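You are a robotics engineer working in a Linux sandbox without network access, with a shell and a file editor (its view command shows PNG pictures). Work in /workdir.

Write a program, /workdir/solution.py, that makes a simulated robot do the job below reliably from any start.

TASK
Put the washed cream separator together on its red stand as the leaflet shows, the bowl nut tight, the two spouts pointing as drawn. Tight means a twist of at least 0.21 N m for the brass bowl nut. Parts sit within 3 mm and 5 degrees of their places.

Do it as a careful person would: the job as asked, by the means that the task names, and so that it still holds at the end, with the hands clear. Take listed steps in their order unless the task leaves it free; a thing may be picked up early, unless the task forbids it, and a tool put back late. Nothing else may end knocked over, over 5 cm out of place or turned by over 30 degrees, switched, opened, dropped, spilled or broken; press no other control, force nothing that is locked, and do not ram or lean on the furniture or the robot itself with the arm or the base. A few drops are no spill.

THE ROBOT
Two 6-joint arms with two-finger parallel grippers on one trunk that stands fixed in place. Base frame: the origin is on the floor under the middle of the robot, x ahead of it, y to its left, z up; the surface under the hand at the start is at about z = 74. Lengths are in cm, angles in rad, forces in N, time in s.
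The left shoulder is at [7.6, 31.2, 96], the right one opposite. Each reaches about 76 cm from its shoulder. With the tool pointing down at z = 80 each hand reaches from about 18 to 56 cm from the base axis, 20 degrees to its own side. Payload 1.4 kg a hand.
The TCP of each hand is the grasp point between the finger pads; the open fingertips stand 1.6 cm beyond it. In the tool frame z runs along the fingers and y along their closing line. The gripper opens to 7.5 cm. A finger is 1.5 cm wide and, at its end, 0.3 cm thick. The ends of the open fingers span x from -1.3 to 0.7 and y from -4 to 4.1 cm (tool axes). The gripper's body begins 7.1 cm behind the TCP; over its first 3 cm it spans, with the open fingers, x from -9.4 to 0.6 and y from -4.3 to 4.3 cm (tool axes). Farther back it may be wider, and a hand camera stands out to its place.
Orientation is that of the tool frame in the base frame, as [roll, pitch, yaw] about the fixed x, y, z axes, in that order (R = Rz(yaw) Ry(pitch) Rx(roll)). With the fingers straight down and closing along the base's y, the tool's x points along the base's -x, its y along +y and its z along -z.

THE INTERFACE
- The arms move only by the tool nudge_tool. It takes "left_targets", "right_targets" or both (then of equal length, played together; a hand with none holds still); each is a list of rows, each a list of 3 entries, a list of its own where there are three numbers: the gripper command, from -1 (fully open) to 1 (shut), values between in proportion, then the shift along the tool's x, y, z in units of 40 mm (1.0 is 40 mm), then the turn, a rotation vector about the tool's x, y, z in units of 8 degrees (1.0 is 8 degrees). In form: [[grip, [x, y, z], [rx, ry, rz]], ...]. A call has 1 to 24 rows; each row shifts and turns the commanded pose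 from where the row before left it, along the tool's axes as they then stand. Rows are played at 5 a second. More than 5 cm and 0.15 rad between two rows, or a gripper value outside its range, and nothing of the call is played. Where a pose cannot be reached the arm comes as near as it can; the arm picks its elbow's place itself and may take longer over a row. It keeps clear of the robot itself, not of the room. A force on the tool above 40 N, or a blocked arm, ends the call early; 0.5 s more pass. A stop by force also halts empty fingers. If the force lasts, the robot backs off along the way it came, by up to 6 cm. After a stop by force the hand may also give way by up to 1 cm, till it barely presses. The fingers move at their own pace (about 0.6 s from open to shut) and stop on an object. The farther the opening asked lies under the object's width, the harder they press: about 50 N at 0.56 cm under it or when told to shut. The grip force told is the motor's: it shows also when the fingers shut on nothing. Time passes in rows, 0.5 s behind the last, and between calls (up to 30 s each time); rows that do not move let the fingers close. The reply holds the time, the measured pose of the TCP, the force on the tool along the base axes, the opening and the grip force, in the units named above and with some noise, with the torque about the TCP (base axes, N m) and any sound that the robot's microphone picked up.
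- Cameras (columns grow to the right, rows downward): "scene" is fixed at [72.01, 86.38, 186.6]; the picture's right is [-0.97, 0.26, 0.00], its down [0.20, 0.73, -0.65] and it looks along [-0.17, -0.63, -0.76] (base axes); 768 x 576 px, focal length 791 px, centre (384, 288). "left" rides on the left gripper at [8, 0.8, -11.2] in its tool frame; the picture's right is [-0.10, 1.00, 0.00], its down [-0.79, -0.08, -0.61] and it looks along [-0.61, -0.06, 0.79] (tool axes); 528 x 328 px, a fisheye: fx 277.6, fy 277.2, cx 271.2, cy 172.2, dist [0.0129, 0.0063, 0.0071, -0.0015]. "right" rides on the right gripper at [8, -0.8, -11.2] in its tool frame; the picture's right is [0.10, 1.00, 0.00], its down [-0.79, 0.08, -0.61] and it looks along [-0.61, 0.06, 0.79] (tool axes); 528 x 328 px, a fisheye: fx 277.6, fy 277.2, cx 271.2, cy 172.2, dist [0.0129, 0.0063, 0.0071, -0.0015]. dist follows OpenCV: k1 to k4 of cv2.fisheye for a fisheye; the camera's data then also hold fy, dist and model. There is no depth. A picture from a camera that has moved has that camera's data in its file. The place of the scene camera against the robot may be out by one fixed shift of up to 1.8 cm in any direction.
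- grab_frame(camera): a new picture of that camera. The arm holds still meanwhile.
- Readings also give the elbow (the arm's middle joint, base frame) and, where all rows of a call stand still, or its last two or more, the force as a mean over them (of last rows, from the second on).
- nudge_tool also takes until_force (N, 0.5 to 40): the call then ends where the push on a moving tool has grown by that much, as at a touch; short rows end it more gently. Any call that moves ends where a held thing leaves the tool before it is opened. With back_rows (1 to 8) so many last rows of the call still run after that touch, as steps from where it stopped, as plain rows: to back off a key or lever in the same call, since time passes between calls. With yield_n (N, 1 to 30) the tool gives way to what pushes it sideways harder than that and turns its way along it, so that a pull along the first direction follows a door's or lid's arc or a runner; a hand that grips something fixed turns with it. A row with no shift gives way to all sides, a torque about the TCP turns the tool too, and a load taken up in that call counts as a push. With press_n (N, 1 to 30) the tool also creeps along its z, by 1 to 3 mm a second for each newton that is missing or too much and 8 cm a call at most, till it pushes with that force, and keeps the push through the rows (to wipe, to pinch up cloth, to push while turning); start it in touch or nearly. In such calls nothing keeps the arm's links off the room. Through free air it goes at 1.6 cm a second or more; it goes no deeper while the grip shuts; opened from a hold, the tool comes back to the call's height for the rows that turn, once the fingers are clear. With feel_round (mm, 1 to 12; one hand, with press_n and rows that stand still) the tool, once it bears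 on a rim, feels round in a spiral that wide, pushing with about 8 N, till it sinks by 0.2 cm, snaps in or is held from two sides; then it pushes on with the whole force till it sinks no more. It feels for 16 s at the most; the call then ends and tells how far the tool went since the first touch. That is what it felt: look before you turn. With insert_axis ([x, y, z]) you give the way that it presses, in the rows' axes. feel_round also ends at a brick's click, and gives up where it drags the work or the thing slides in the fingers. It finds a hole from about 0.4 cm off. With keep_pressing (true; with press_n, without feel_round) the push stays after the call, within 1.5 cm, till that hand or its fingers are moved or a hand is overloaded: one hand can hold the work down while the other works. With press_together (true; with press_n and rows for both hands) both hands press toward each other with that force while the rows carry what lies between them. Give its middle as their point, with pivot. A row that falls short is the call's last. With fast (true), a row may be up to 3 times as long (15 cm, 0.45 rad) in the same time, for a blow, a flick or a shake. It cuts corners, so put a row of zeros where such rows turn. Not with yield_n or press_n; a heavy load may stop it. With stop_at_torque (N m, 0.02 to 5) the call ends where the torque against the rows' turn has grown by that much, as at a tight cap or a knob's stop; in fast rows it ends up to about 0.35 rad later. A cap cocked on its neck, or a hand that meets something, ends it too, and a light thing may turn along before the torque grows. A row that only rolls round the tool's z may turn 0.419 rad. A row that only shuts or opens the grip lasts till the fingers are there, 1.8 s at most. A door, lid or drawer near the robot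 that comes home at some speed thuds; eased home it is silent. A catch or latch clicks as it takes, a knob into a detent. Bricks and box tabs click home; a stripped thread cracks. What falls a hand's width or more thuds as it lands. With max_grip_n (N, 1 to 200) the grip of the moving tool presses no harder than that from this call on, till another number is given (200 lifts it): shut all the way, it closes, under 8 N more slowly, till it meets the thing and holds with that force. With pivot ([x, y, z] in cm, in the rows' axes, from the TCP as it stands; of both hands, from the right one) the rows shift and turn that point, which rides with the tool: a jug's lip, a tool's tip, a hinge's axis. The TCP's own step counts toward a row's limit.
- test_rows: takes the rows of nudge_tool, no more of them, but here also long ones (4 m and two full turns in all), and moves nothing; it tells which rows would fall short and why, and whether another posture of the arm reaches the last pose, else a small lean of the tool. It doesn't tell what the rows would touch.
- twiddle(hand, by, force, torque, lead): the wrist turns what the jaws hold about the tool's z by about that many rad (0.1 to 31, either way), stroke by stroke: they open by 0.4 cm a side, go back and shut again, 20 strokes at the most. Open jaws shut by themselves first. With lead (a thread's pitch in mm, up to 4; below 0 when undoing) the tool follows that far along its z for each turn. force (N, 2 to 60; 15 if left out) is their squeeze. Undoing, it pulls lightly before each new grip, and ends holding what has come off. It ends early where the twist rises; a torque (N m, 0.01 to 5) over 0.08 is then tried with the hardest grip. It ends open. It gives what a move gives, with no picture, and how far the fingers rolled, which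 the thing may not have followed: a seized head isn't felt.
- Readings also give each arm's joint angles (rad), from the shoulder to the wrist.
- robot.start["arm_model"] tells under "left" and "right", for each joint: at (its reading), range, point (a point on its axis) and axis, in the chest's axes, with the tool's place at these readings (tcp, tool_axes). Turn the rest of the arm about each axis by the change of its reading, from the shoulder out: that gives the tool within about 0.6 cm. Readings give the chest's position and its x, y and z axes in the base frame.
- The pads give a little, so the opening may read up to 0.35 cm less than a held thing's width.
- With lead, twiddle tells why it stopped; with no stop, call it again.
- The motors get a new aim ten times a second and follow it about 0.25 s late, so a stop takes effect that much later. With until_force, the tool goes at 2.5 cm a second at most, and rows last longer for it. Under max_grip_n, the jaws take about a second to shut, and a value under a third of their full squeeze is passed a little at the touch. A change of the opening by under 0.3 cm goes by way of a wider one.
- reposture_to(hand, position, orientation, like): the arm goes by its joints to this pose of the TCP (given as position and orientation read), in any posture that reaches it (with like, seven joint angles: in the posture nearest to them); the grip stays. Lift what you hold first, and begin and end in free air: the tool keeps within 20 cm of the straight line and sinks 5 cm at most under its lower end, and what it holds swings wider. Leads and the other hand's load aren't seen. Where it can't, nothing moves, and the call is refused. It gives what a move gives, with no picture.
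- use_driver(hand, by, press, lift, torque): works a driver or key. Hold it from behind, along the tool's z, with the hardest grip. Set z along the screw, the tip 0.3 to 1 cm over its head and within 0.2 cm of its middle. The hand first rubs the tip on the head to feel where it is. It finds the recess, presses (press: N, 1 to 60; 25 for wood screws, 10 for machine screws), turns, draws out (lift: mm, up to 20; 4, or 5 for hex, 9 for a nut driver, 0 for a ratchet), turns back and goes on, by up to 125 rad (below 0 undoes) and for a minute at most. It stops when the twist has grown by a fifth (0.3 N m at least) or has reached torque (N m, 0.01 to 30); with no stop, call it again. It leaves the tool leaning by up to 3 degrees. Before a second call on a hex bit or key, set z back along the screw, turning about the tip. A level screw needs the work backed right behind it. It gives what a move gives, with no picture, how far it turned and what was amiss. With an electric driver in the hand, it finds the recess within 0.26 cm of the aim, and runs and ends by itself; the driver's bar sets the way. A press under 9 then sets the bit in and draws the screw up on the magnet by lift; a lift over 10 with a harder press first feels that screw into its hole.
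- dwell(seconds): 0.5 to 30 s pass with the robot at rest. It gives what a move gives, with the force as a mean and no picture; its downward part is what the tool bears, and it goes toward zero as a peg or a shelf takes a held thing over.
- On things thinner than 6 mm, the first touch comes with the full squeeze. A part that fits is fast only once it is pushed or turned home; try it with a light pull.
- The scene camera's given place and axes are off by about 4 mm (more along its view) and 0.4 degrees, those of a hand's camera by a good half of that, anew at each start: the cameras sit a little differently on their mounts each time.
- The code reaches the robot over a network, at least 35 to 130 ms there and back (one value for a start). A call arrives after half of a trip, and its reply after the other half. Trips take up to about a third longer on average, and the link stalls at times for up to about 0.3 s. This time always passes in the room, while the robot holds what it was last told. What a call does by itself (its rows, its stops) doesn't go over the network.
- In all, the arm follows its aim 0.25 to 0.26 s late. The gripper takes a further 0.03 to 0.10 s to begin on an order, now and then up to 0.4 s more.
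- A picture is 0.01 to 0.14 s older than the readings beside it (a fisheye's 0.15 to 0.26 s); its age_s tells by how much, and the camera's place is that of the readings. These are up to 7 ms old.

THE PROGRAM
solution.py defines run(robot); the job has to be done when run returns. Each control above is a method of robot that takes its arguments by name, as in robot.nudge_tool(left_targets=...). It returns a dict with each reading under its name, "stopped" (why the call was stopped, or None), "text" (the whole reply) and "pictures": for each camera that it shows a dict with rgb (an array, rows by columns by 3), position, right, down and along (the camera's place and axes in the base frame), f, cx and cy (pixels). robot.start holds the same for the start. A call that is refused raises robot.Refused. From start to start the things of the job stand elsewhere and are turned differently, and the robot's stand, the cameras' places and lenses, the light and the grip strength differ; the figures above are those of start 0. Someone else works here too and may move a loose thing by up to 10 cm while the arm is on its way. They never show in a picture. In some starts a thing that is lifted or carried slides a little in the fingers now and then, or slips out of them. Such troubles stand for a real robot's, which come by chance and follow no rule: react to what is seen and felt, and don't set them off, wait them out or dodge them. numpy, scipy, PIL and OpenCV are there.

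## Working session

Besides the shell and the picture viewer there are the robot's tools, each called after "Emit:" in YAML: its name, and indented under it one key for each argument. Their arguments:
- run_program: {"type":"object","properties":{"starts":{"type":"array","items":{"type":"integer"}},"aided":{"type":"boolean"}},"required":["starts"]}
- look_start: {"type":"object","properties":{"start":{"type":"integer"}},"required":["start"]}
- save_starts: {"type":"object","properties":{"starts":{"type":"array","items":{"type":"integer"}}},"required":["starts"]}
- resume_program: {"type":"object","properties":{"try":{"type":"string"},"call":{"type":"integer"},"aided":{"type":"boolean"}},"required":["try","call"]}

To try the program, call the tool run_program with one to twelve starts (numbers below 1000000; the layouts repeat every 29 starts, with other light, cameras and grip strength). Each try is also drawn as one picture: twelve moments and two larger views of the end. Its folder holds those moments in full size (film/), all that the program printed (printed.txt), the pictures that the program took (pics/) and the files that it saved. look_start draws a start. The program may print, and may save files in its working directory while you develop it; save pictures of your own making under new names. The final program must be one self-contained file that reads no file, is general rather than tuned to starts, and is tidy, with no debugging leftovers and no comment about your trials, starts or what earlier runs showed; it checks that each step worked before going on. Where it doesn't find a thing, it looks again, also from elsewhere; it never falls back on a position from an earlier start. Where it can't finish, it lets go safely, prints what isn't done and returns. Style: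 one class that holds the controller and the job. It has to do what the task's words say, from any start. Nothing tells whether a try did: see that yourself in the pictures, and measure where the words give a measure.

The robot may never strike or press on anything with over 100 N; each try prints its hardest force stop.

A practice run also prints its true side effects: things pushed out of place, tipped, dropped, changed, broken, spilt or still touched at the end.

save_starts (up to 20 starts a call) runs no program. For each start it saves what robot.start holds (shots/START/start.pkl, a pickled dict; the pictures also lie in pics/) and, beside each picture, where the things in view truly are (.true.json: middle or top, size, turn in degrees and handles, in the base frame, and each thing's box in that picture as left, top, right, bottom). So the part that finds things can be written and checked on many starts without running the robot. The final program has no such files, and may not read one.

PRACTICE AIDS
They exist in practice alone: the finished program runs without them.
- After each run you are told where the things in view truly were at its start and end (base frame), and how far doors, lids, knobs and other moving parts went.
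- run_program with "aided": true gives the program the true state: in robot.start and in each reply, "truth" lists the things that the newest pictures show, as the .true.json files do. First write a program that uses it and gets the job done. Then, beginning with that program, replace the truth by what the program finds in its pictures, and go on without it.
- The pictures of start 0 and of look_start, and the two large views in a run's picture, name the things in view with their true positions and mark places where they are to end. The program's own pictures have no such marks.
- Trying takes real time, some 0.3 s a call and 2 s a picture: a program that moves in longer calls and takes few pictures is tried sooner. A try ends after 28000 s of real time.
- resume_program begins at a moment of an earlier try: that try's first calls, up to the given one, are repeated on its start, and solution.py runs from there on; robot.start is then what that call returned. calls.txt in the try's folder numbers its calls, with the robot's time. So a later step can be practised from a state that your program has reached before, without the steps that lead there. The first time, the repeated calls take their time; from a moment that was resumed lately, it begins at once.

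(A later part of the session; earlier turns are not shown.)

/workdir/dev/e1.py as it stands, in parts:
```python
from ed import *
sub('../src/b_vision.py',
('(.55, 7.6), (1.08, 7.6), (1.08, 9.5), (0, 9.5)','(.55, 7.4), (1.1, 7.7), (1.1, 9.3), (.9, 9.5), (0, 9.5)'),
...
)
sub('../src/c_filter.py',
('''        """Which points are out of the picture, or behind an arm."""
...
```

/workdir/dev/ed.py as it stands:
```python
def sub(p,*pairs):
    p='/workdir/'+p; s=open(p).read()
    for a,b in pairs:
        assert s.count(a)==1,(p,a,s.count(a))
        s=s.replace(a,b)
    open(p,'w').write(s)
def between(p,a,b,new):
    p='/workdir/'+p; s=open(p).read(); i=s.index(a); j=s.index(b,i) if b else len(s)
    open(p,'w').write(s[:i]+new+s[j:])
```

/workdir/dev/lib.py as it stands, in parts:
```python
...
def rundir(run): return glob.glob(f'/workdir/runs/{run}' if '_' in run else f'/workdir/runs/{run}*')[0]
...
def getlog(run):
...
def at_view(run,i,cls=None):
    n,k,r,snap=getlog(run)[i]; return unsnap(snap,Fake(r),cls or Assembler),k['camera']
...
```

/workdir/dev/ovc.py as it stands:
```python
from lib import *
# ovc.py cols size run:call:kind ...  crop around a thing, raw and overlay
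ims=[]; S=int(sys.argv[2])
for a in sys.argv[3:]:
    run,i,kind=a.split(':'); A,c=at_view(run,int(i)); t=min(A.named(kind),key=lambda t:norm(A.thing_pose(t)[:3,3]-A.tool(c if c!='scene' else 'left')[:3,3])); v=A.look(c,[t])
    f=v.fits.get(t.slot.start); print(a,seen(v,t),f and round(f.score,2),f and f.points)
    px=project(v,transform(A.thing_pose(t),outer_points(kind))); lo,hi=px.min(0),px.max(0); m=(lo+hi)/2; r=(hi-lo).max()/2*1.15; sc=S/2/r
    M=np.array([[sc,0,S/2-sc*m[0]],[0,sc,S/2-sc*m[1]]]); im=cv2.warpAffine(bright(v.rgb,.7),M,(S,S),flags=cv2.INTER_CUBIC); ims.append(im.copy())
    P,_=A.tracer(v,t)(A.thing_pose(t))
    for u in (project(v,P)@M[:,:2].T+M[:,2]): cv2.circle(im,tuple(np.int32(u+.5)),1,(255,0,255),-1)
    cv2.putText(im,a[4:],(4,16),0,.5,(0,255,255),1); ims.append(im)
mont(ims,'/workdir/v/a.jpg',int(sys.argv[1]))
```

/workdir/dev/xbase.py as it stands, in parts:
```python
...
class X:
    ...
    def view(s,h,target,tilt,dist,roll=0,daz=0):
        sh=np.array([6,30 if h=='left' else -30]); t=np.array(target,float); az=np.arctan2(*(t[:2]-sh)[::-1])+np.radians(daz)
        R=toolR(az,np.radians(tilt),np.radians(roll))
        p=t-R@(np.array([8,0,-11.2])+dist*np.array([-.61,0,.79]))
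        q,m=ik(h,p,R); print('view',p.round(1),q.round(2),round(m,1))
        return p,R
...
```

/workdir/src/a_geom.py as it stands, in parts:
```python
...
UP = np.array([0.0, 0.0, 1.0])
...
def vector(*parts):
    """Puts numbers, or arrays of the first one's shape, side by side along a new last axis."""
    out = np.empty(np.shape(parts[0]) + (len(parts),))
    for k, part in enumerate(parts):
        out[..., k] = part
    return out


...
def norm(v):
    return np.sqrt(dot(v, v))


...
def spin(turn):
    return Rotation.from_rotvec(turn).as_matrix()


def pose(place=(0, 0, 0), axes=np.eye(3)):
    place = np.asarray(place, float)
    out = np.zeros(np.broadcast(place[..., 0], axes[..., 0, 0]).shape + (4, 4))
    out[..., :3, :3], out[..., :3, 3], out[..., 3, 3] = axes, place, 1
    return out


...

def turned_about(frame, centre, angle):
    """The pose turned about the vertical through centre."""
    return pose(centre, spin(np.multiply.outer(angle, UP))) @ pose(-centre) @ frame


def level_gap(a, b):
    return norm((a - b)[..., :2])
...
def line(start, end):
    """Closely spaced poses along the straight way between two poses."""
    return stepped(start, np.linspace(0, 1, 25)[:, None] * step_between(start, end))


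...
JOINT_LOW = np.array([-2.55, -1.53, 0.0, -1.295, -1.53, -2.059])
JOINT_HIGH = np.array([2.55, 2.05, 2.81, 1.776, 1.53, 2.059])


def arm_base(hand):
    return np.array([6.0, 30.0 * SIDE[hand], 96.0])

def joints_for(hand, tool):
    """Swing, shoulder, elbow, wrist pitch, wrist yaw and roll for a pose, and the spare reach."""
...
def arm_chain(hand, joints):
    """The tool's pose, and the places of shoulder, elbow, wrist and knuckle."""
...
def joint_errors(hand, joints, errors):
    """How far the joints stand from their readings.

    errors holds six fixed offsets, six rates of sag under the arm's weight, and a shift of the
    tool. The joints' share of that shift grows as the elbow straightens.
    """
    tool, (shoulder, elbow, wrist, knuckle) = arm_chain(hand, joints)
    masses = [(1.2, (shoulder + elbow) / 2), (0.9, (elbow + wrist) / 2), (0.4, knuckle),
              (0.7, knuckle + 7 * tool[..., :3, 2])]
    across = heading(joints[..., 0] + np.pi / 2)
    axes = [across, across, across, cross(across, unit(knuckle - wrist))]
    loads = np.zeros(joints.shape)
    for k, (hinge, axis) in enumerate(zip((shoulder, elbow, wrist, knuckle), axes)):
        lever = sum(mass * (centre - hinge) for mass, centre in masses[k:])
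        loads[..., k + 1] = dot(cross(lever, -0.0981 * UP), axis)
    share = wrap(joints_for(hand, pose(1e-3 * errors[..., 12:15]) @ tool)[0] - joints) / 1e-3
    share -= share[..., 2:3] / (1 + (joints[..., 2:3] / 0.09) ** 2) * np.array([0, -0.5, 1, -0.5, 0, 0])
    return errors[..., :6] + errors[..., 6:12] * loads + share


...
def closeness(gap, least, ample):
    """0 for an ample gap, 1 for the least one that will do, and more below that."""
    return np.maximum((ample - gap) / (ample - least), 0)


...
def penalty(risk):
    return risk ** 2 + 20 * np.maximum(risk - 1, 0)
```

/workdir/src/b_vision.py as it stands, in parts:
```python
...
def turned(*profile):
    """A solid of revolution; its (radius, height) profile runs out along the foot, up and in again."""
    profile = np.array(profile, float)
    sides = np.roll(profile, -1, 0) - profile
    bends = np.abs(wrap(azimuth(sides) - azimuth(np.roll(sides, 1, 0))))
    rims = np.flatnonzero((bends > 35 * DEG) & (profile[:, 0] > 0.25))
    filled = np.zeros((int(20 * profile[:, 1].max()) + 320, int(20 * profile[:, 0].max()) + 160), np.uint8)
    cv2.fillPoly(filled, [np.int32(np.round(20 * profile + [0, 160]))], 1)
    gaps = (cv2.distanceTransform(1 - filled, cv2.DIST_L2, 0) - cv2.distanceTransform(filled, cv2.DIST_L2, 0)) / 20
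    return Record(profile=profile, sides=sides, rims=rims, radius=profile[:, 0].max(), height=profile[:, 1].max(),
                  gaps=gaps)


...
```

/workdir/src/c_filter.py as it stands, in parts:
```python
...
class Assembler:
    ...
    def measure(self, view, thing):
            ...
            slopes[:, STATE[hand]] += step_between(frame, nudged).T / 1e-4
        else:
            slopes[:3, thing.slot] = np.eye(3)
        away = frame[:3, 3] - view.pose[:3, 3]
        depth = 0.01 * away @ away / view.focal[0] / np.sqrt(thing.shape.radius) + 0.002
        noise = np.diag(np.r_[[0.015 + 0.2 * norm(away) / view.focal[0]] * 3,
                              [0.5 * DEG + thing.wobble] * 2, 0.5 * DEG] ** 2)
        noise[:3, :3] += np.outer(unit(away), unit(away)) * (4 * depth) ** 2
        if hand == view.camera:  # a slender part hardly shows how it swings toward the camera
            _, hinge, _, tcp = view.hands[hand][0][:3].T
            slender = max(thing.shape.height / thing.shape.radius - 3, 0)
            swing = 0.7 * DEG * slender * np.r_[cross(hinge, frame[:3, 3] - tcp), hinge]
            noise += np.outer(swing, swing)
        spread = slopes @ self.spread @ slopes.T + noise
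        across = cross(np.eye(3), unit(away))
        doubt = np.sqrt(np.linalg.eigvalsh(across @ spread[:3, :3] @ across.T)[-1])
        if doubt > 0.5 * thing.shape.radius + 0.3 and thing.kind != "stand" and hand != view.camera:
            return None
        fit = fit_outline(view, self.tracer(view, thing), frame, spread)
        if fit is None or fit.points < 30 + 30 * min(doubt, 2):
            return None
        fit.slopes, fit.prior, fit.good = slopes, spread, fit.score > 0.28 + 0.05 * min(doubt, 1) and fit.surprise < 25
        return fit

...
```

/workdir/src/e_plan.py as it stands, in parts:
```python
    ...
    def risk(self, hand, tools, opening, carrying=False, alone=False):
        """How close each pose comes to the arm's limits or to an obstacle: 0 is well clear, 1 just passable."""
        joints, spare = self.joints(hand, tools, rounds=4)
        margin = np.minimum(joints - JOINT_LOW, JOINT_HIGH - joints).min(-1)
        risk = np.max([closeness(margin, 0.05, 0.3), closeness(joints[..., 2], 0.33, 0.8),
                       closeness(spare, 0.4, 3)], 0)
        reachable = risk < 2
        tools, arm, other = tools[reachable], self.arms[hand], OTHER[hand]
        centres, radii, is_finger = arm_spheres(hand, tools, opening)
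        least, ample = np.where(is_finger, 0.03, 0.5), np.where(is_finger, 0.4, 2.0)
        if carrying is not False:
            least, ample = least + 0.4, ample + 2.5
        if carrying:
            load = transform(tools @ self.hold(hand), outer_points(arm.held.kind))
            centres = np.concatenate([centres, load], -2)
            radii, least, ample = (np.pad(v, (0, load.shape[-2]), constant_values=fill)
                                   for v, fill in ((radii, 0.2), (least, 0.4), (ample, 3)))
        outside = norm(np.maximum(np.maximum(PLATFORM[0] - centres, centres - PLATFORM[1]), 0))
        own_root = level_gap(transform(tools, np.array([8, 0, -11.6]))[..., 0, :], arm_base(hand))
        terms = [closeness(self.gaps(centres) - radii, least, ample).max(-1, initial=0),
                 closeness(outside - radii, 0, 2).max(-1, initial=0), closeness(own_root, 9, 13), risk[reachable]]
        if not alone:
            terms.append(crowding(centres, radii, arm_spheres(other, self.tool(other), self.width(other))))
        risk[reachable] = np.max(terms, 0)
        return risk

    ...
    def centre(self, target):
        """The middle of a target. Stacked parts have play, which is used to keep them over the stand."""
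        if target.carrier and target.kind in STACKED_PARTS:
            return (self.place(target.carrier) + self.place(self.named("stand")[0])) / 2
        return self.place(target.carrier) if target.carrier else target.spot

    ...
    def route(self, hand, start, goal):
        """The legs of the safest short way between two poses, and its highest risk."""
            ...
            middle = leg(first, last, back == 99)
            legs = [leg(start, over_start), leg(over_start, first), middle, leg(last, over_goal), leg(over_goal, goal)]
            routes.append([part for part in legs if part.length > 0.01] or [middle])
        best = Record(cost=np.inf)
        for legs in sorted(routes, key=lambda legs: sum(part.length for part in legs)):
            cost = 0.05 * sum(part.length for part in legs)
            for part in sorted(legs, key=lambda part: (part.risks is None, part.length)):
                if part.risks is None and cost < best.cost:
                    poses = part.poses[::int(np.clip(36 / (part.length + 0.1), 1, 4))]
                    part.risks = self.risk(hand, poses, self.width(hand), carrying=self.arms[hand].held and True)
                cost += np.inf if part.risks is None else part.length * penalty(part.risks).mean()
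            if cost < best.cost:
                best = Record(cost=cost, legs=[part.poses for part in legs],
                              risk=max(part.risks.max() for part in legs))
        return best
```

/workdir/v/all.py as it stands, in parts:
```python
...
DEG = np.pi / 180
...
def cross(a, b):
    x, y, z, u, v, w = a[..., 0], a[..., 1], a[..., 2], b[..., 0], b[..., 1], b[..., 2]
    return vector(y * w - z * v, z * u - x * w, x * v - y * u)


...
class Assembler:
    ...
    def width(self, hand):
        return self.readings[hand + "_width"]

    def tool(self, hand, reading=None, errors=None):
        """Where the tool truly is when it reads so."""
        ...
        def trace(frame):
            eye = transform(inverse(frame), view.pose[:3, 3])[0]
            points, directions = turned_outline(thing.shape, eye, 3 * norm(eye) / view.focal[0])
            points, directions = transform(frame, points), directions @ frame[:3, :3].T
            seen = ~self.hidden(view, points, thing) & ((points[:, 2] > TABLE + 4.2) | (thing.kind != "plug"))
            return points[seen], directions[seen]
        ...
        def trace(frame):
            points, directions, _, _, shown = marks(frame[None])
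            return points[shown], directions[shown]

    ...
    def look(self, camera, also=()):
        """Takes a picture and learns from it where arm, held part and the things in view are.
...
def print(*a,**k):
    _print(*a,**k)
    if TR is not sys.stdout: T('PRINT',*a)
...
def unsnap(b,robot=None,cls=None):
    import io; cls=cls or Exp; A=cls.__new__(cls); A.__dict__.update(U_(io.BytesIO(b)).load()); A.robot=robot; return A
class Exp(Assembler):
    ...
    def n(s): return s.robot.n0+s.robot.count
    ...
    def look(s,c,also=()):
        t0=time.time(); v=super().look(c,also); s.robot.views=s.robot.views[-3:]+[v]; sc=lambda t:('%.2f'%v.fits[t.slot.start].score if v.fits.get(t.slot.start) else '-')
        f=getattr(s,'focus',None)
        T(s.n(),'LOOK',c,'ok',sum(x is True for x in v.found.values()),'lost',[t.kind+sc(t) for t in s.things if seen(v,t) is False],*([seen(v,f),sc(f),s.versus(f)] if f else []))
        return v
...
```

```bash
cd /workdir/dev; sed -i "s#'../src/#'src/#" e1.py; cat >> e1.py <<'E'
sub('src/b_vision.py',
('''    return Record(profile=profile, sides=sides, rims=rims, radius=profile[:, 0].max(), height=profile[:, 1].max(),
                  gaps=gaps)''','''    radius, height = profile.max(0)
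    return Record(profile=profile, sides=sides, rims=rims, gaps=gaps, radius=radius, height=height,
                  slender=height > 4 * radius)'''))
sub('src/c_filter.py',
('''        if hand == view.camera:  # a slender part hardly shows how it swings toward the camera
            _, hinge, _, tcp = view.hands[hand][0][:3].T
            slender = max(thing.shape.height / thing.shape.radius - 3, 0)
            swing = 0.7 * DEG * slender * np.r_[cross(hinge, frame[:3, 3] - tcp), hinge]
''','''        if hand == view.camera and thing.shape.slender:  # it hardly shows how it swings toward the camera
            _, hinge, _, tcp = view.hands[hand][0][:3].T
            swing = 4 * DEG * np.r_[cross(hinge, frame[:3, 3] - tcp), hinge]
'''),
('fit.points < 30 + 30 * min(doubt, 2):','fit.points < (1 + min(doubt, 2)) * (16 if thing.shape.slender else 30):'))
E
python e1.py && time python g1.py | awk '/==/||/scene/'
```

```text
== 3
683 scene z78.9 lean 0.9 sc 0.77 n27 sur1 good True tank True | err along 0.09 side 0.13 z 0.04 truetilt 1
686 scene z104.2 lean 1.1 sc 0.72 n39 sur3 good True tank True | err along 0.12 side -0.13 z 0.13 truetilt 1
689 scene z102.2 lean 0.6 sc 0.73 n38 sur2 good True tank True | err along 0.13 side -0.03 z 0.16 truetilt 1
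694 scene z96.7 lean 1.7 sc 0.68 n37 sur2 good True tank True | err along 0.08 side -0.05 z 0.10 truetilt 2
703 scene z94.7 lean 2.8 sc 0.66 n28 sur2 good True tank True | err along -0.33 side -0.00 z 0.15 truetilt 3
== 10
683 scene z78.8 lean 1.4 sc 0.59 n32 sur0 good True tank True | err along 0.09 side -0.06 z 0.10 truetilt 0
686 scene z103.8 lean 0.3 sc 0.68 n45 sur3 good True tank True | err along 0.01 side 0.04 z 0.14 truetilt 1
689 scene z102.3 lean 1.4 sc 0.64 n46 sur1 good True tank True | err along 0.06 side -0.01 z 0.13 truetilt 2
693 scene z96.8 lean 2.3 sc 0.83 n32 sur0 good True tank True | err along 0.03 side 0.02 z 0.14 truetilt 3
698 scene z94.7 lean 4.1 sc 0.84 n21 sur0 good True tank True | err along 0.08 side -0.02 z 0.19 truetilt 5
== 12
949 scene z78.8 lean 1.1 sc 0.76 n24 sur1 good True tank True | err along 0.21 side 0.15 z 0.00 truetilt 1
952 scene z104.7 lean 1.3 sc 0.91 n31 sur1 good True tank True | err along 0.18 side -0.10 z -0.07 truetilt 2
955 scene z102.7 lean 0.7 sc 0.88 n28 sur0 good True tank True | err along 0.10 side -0.03 z 0.10 truetilt 1
962 scene z97.1 lean 0.7 sc 0.85 n26 sur1 good True tank True | err along 0.09 side -0.02 z 0.09 truetilt 1
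970 scene z95.2 lean 2.1 - tank True | err along 0.32 side -0.16 z 0.28 truetilt 8
978 scene z96.6 lean 27.1 sc 0.20 n27 sur3 good False tank True | err along 1.26 side 0.08 z 0.82 truetilt 10
== 16
781 scene z78.9 lean 0.5 sc 0.69 n39 sur1 good True tank True | err along -0.06 side 0.08 z 0.20 truetilt 0
784 scene z104.0 lean 1.0 sc 0.81 n50 sur1 good True tank True | err along -0.00 side -0.04 z 0.21 truetilt 1
787 scene z101.8 lean 0.4 sc 0.79 n49 sur1 good True tank True | err along 0.02 side 0.07 z 0.14 truetilt 1
792 scene z97.2 lean 1.6 sc 0.73 n44 sur2 good True tank True | err along 0.09 side -0.02 z 0.16 truetilt 2
800 scene z94.6 lean 2.1 sc 0.76 n32 sur1 good True tank True | err along 0.01 side -0.05 z 0.08 truetilt 2
== 18
596 scene z78.5 lean 4.6 sc 0.69 n40 sur4 good True tank True | err along 0.35 side 0.04 z -0.23 truetilt 0
599 scene z104.1 lean 0.9 sc 0.81 n44 sur3 good True tank True | err along 0.38 side 0.21 z -0.03 truetilt 1
602 scene z102.5 lean 0.9 sc 0.84 n43 sur1 good True tank True | err along 0.41 side 0.28 z -0.02 truetilt 2
606 scene z96.9 lean 1.6 sc 0.80 n36 sur1 good True tank True | err along 0.28 side 0.13 z -0.01 truetilt 2
611 scene z94.9 lean 2.9 sc 0.70 n28 sur1 good True tank True | err along 0.17 side 0.02 z -0.02 truetilt 4
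== 20
725 scene z78.9 lean 0.4 sc 0.70 n35 sur0 good True tank True | err along 0.14 side 0.00 z 0.06 truetilt 0
728 scene z103.8 lean 1.0 sc 0.78 n49 sur1 good True tank True | err along 0.06 side 0.04 z 0.00 truetilt 1
731 scene z102.1 lean 0.4 sc 0.80 n49 sur1 good True tank True | err along 0.10 side 0.05 z -0.01 truetilt 1
735 scene z96.8 lean 0.9 sc 0.83 n44 sur0 good True tank True | err along -0.02 side 0.05 z 0.02 truetilt 1
739 scene z94.6 lean 1.9 sc 0.82 n33 sur0 good True tank True | err along 0.02 side 0.12 z 0.04 truetilt 2
== 28
774 scene z78.8 lean 1.6 sc 0.72 n32 sur1 good True tank True | err along 0.13 side 0.06 z 0.16 truetilt 1
777 scene z103.9 lean 2.5 sc 0.72 n50 sur2 good True tank True | err along 0.08 side -0.09 z 0.12 truetilt 2
780 scene z102.3 lean 1.5 sc 0.78 n45 sur3 good True tank True | err along 0.10 side -0.00 z 0.23 truetilt 1
786 scene z96.7 lean 1.0 sc 0.91 n34 sur1 good True tank True | err along 0.21 side -0.09 z 0.22 truetilt 2
794 scene z94.6 lean 4.2 sc 0.87 n22 sur1 good True tank True | err along 0.06 side -0.09 z 0.08 truetilt 5
real	0m33.650s
user	0m50.552s
sys	0m2.285s
```

```bash
cd /workdir/dev; python - <<'E'
from ed import *
sub('src/b_vision.py',('(.55, 0), (.55, 7.4), (1.1, 7.7), (1.1, 9.3), (.9, 9.5)','(.535, 0), (.535, 7.4), (1.085, 7.7), (1.085, 9.3), (.89, 9.5)'))
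E
time python g1.py | awk '/==/||/z9[67]/||/z102/'; python ovc.py 3 320 027_start18:601:plug 027_start18:605:plug 027_start18:606:plug 027_start28:779:plug 027_start28:785:plug 027_start12:961:plug
```

```text
== 3
688 left  z102.2 lean 0.7 sc 0.60 n143 sur1 good True tank True | err along 0.19 side -0.05 z 0.16 truetilt 1
689 scene z102.2 lean 0.7 sc 0.76 n38 sur1 good True tank True | err along 0.12 side -0.04 z 0.16 truetilt 1
693 left  z96.7 lean 1.9 sc 0.57 n103 sur0 good True tank True | err along 0.18 side -0.08 z 0.10 truetilt 2
694 scene z96.7 lean 1.6 sc 0.74 n35 sur2 good True tank True | err along 0.09 side -0.09 z 0.09 truetilt 2
== 10
688 left  z102.3 lean 1.2 sc 0.63 n158 sur0 good True tank True | err along 0.05 side -0.01 z 0.11 truetilt 2
689 scene z102.3 lean 1.8 sc 0.66 n43 sur1 good True tank True | err along 0.07 side -0.02 z 0.12 truetilt 2
692 left  z96.8 lean 2.9 sc 0.64 n128 sur1 good True tank True | err along 0.06 side 0.02 z 0.15 truetilt 3
693 scene z96.8 lean 2.3 sc 0.82 n32 sur0 good True tank True | err along 0.01 side 0.02 z 0.14 truetilt 3
== 12
954 left  z102.7 lean 0.5 sc 0.58 n142 sur0 good True tank True | err along 0.05 side -0.01 z 0.09 truetilt 1
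955 scene z102.7 lean 0.6 sc 0.87 n28 sur0 good True tank True | err along 0.06 side -0.02 z 0.09 truetilt 1
961 left  z97.1 lean 0.8 sc 0.59 n136 sur0 good True tank True | err along 0.00 side 0.01 z 0.06 truetilt 1
962 scene z97.1 lean 0.3 sc 0.82 n27 sur1 good True tank True | err along 0.04 side -0.00 z 0.07 truetilt 1
977 left  z96.6 lean 27.4 - tank True | err along 1.22 side 0.07 z 0.80 truetilt 10
978 scene z96.6 lean 27.4 sc 0.11 n23 sur4 good False tank True | err along 1.22 side 0.07 z 0.80 truetilt 10
== 16
791 left  z97.2 lean 1.5 sc 0.62 n123 sur0 good True tank True | err along 0.10 side -0.03 z 0.13 truetilt 2
792 scene z97.2 lean 1.7 sc 0.75 n43 sur1 good True tank True | err along 0.07 side -0.01 z 0.15 truetilt 2
== 18
601 right z102.5 lean 0.6 sc 0.69 n130 sur0 good True tank True | err along 0.29 side 0.25 z 0.02 truetilt 2
602 scene z102.5 lean 1.3 sc 0.82 n43 sur0 good True tank True | err along 0.34 side 0.25 z 0.01 truetilt 2
605 right z96.9 lean 1.9 sc 0.65 n137 sur1 good True tank True | err along 0.21 side 0.09 z 0.02 truetilt 2
606 scene z96.9 lean 2.1 sc 0.75 n38 sur0 good True tank True | err along 0.20 side 0.09 z 0.03 truetilt 2
== 20
730 left  z102.2 lean 0.4 sc 0.70 n149 sur0 good True tank True | err along 0.08 side 0.05 z 0.00 truetilt 1
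731 scene z102.2 lean 0.7 sc 0.78 n48 sur1 good True tank True | err along 0.06 side 0.06 z 0.00 truetilt 1
734 left  z96.8 lean 1.3 sc 0.66 n150 sur0 good True tank True | err along -0.05 side 0.06 z 0.03 truetilt 1
735 scene z96.8 lean 1.1 sc 0.79 n44 sur0 good True tank True | err along -0.06 side 0.06 z 0.03 truetilt 1
== 28
779 left  z102.3 lean 0.6 sc 0.67 n141 sur0 good True tank True | err along 0.10 side 0.04 z 0.22 truetilt 1
780 scene z102.3 lean 1.3 sc 0.77 n45 sur3 good True tank True | err along 0.05 side 0.02 z 0.23 truetilt 1
785 left  z96.7 lean 1.7 sc 0.61 n108 sur0 good True tank True | err along 0.23 side -0.08 z 0.20 truetilt 2
786 scene z96.7 lean 1.3 sc 0.91 n34 sur0 good True tank True | err along 0.18 side -0.09 z 0.20 truetilt 2
027_start18:601:plug True 0.69 130
027_start18:605:plug True 0.63 134
027_start18:606:plug True 0.77 35
027_start28:779:plug True 0.67 141
027_start28:785:plug True 0.62 107
027_start12:961:plug True 0.58 133
real	0m36.232s
user	0m51.222s
sys	0m2.641s
```

```bash
cd /workdir/dev; cat > e2.py <<'E'
from ed import *
sub('src/a_geom.py',
('''def turned_about(frame, centre, angle):
    """The pose turned about the vertical through centre."""
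    return pose(centre, spin(np.multiply.outer(angle, UP))) @ pose(-centre) @ frame


''',''),
('''JOINT_HIGH = np.array([2.55, 2.05, 2.81, 1.776, 1.53, 2.059])
''','''JOINT_HIGH = np.array([2.55, 2.05, 2.81, 1.776, 1.53, 2.059])
JOINT_LEVERS = np.array([45, 40, 30, 22, 18, 10])
# How the joints go together to draw the hand in, and the bend that keeps the elbow from snapping through.
BEND, LEAST_BEND = np.array([0, -0.5, 1, -0.5, 0, 0]), 0.28
'''),
('(1 + (joints[..., 2:3] / 0.09) ** 2) * np.array([0, -0.5, 1, -0.5, 0, 0])','(1 + (joints[..., 2:3] / 0.09) ** 2) * BEND'),
)
sub('src/e_plan.py',
('''        risk = np.max([closeness(margin, 0.05, 0.3), closeness(joints[..., 2], 0.33, 0.8),
                       closeness(spare, 0.4, 3)], 0)''','''        risk = np.max([closeness(margin, 0.05, 0.3), closeness(joints[..., 2], LEAST_BEND + 0.1, 0.8),
                       closeness(spare, 0.8, 3)], 0)'''),
('''                    poses = part.poses[::int(np.clip(36 / (part.length + 0.1), 1, 4))]
                    part.risks = self.risk(hand, poses, self.width(hand), carrying=self.arms[hand].held and True)
''','''                    part.risks = self.risk_under_way(hand, part.poses[::int(np.clip(36 / (part.length + 0.1), 1, 4))])
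'''),
('''                              risk=max(part.risks.max() for part in legs))
        return best
''','''                              risk=max(part.risks.max() for part in legs))
        ends = self.risk_under_way(hand, np.array([start, goal])).max()
        if best.risk > max(0.7, min(ends, 1) + 0.02):
            best = self.ease(hand, np.concatenate(best.legs))
        best.clear = best.risk < max(1.1, ends + 0.15)
        return best

    def risk_under_way(self, hand, tools):
        return self.risk(hand, tools, self.width(hand), carrying=self.arms[hand].held and True)

    def ease(self, hand, poses):
        """Bends a way here and there, in the arm's joints, where that makes it safer."""
        def rate(joints):
            risks = self.risk_under_way(hand, arm_chain(hand, joints)[0])
            lengths = norm(np.diff(joints, axis=-2) * JOINT_LEVERS)
            return lengths * (0.05 + penalty(np.maximum(risks[..., 1:], risks[..., :-1]))), risks

        joints, dice, best = joints_for(hand, poses)[0], np.random.default_rng(len(poses)), Record(cost=np.inf)
        for count in range(60):
            marks = np.r_[0, np.cumsum(norm(np.diff(joints, axis=0) * JOINT_LEVERS))]
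            even = np.linspace(0, marks[-1], int(marks[-1] / 2) + 5)
            joints = vector(*(np.interp(even, marks, angles) for angles in joints.T))
            costs, risks = rate(joints)
            if costs.sum() < best.cost:
                best = Record(cost=costs.sum(), legs=[arm_chain(hand, joints)[0]], risk=risks.max())
            if best.risk < max(0.6 + 0.01 * count, risks[0] + 0.01, risks[-1] + 0.01):
                break
            middle = dice.choice(len(costs), p=costs / costs.sum())
            piece = joints[max(middle - dice.integers(3, 25), 0):middle + dice.integers(4, 25)]
            bump = np.sin(np.linspace(0, np.pi, len(piece)))[:, None]
            bends = bump * dice.normal(size=(6, 1, 6)) * dice.uniform(0.02, 0.25) * len(piece) / JOINT_LEVERS
            trials = np.array([piece, np.linspace(piece[0], piece[-1], len(piece)), *(piece + bends), *(piece - bends)])
            piece[:] = trials[rate(trials)[0].sum(1).argmin()]
        return best
'''))
E
python e2.py; cat > g2.py <<'E'
from lib import *
import re
from multiprocessing import Pool
def cases(s):
    run=f'027_start{s}'; L=getlog(run); out=[]; lines=open(rundir(run)+'/trace.txt').read().split('\n'); prev=0
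    for a,b in zip(lines,lines[1:]):
        m=re.match(r'\s+route risk ([\d.]+)',a); n=re.match(r'(\d+)\s+([lr]) travel \(([^)]*)\)',b)
        if m and n and float(m[1])>.7:
            i=int(n[1]); h={'l':'left','r':'right'}[n[2]]
            j=max([k for k in range(i) if L[k][0]=='grab_frame' and L[k][3]],default=0)
            if not j: continue
            A,c=at_view(run,j); A.look(c); A.robot=None
            A.readings={k:v for k,v in L[i][2].items() if k not in('pictures','truth')}; goal=A.tool(h); goal[:3,3]=[float(x) for x in n[3].split()]
            A.readings={k:v for k,v in L[prev][2].items() if k not in('pictures','truth')}; A.readings[h+'_width']=L[i][2][h+'_width']
            out.append((s,i,h,float(m[1]),Exp.snap(A),goal))
        k=re.match(r'(\d+) ',a) ; k2=re.match(r'(\d+) ',b)
        if k2: prev=int(k2[1])
    return out
if __name__=='__main__':
    with Pool(2) as p: C=sum(p.map(cases,(0,3,6,10,12,13,16,18,20,21,26,28)),[])
    pickle.dump(C,open('../v/routes.pkl','wb')); print(len(C))
E
time python g2.py; cat > g3.py <<'E'
from lib import *
from multiprocessing import Pool
C=pickle.load(open('../v/routes.pkl','rb'))
def one(c):
    s,i,h,r0,snap,goal=c; A=unsnap(snap,None,Assembler); st=A.tool(h); t0=time.time(); r=A.route(h,st,goal); e=A.risk_under_way(h,np.array([st,goal]))
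    P=np.concatenate(r.legs); fine=np.concatenate([line(a,b)[::6] for a,b in zip(P,P[1:])])
    return s,i,h[0],getattr(A.arms[h].held,'kind','-'),r0,r.risk,A.risk_under_way(h,fine).max(),*e,sum(map(leg_length,r.legs)),time.time()-t0,r.clear
if __name__=='__main__':
    with Pool(2) as p: R=p.map(one,C,chunksize=4)
    for r in R:
        if r[6]>max(.85,r[7]+.05,r[8]+.05) or r[4]>max(1,r[7]+.05,r[8]+.05): print('%2d %4d %s %-12s was %.2f now %.2f fine %.2f ends %.2f %.2f len %3.0f %.1fs %s'%r)
    print(len(R),'time',np.mean([r[10] for r in R]))
E
time python g3.py
```

```text
231
real	1m33.401s
user	2m47.214s
sys	0m7.098s
multiprocessing.pool.RemoteTraceback: 
"""
Traceback (most recent call last):
  File "/workdir/dev/g3.py", line 5, in one
    s,i,h,r0,snap,goal=c; A=unsnap(snap,None,Assembler); st=A.tool(h); t0=time.time(); r=A.route(h,st,goal); e=A.risk_under_way(h,np.array([st,goal]))
                                                            ~~~~~~^^^
  File "/workdir/v/all.py", line 780, in tool
    reading = self.reading(hand) if reading is None else reading
              ~~~~~~~~~~~~^^^^^^
  File "/workdir/v/all.py", line 772, in reading
    axes = Rotation.from_euler("xyz", self.readings[hand + "_orientation"]).as_matrix()
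                                      ~~~~~~~~~~~~~^^^^^^^^^^^^^^^^^^^^^^^
KeyError: 'right_orientation'
"""

The above exception was the direct cause of the following exception:

Traceback (most recent call last):
  File "/workdir/dev/g3.py", line 9, in <module>
    with Pool(2) as p: R=p.map(one,C,chunksize=4)
                         ~~~~~^^^^^^^^^^^^^^^^^^^
KeyError: 'right_orientation'

real	0m14.791s
user	0m27.570s
sys	0m0.447s
```

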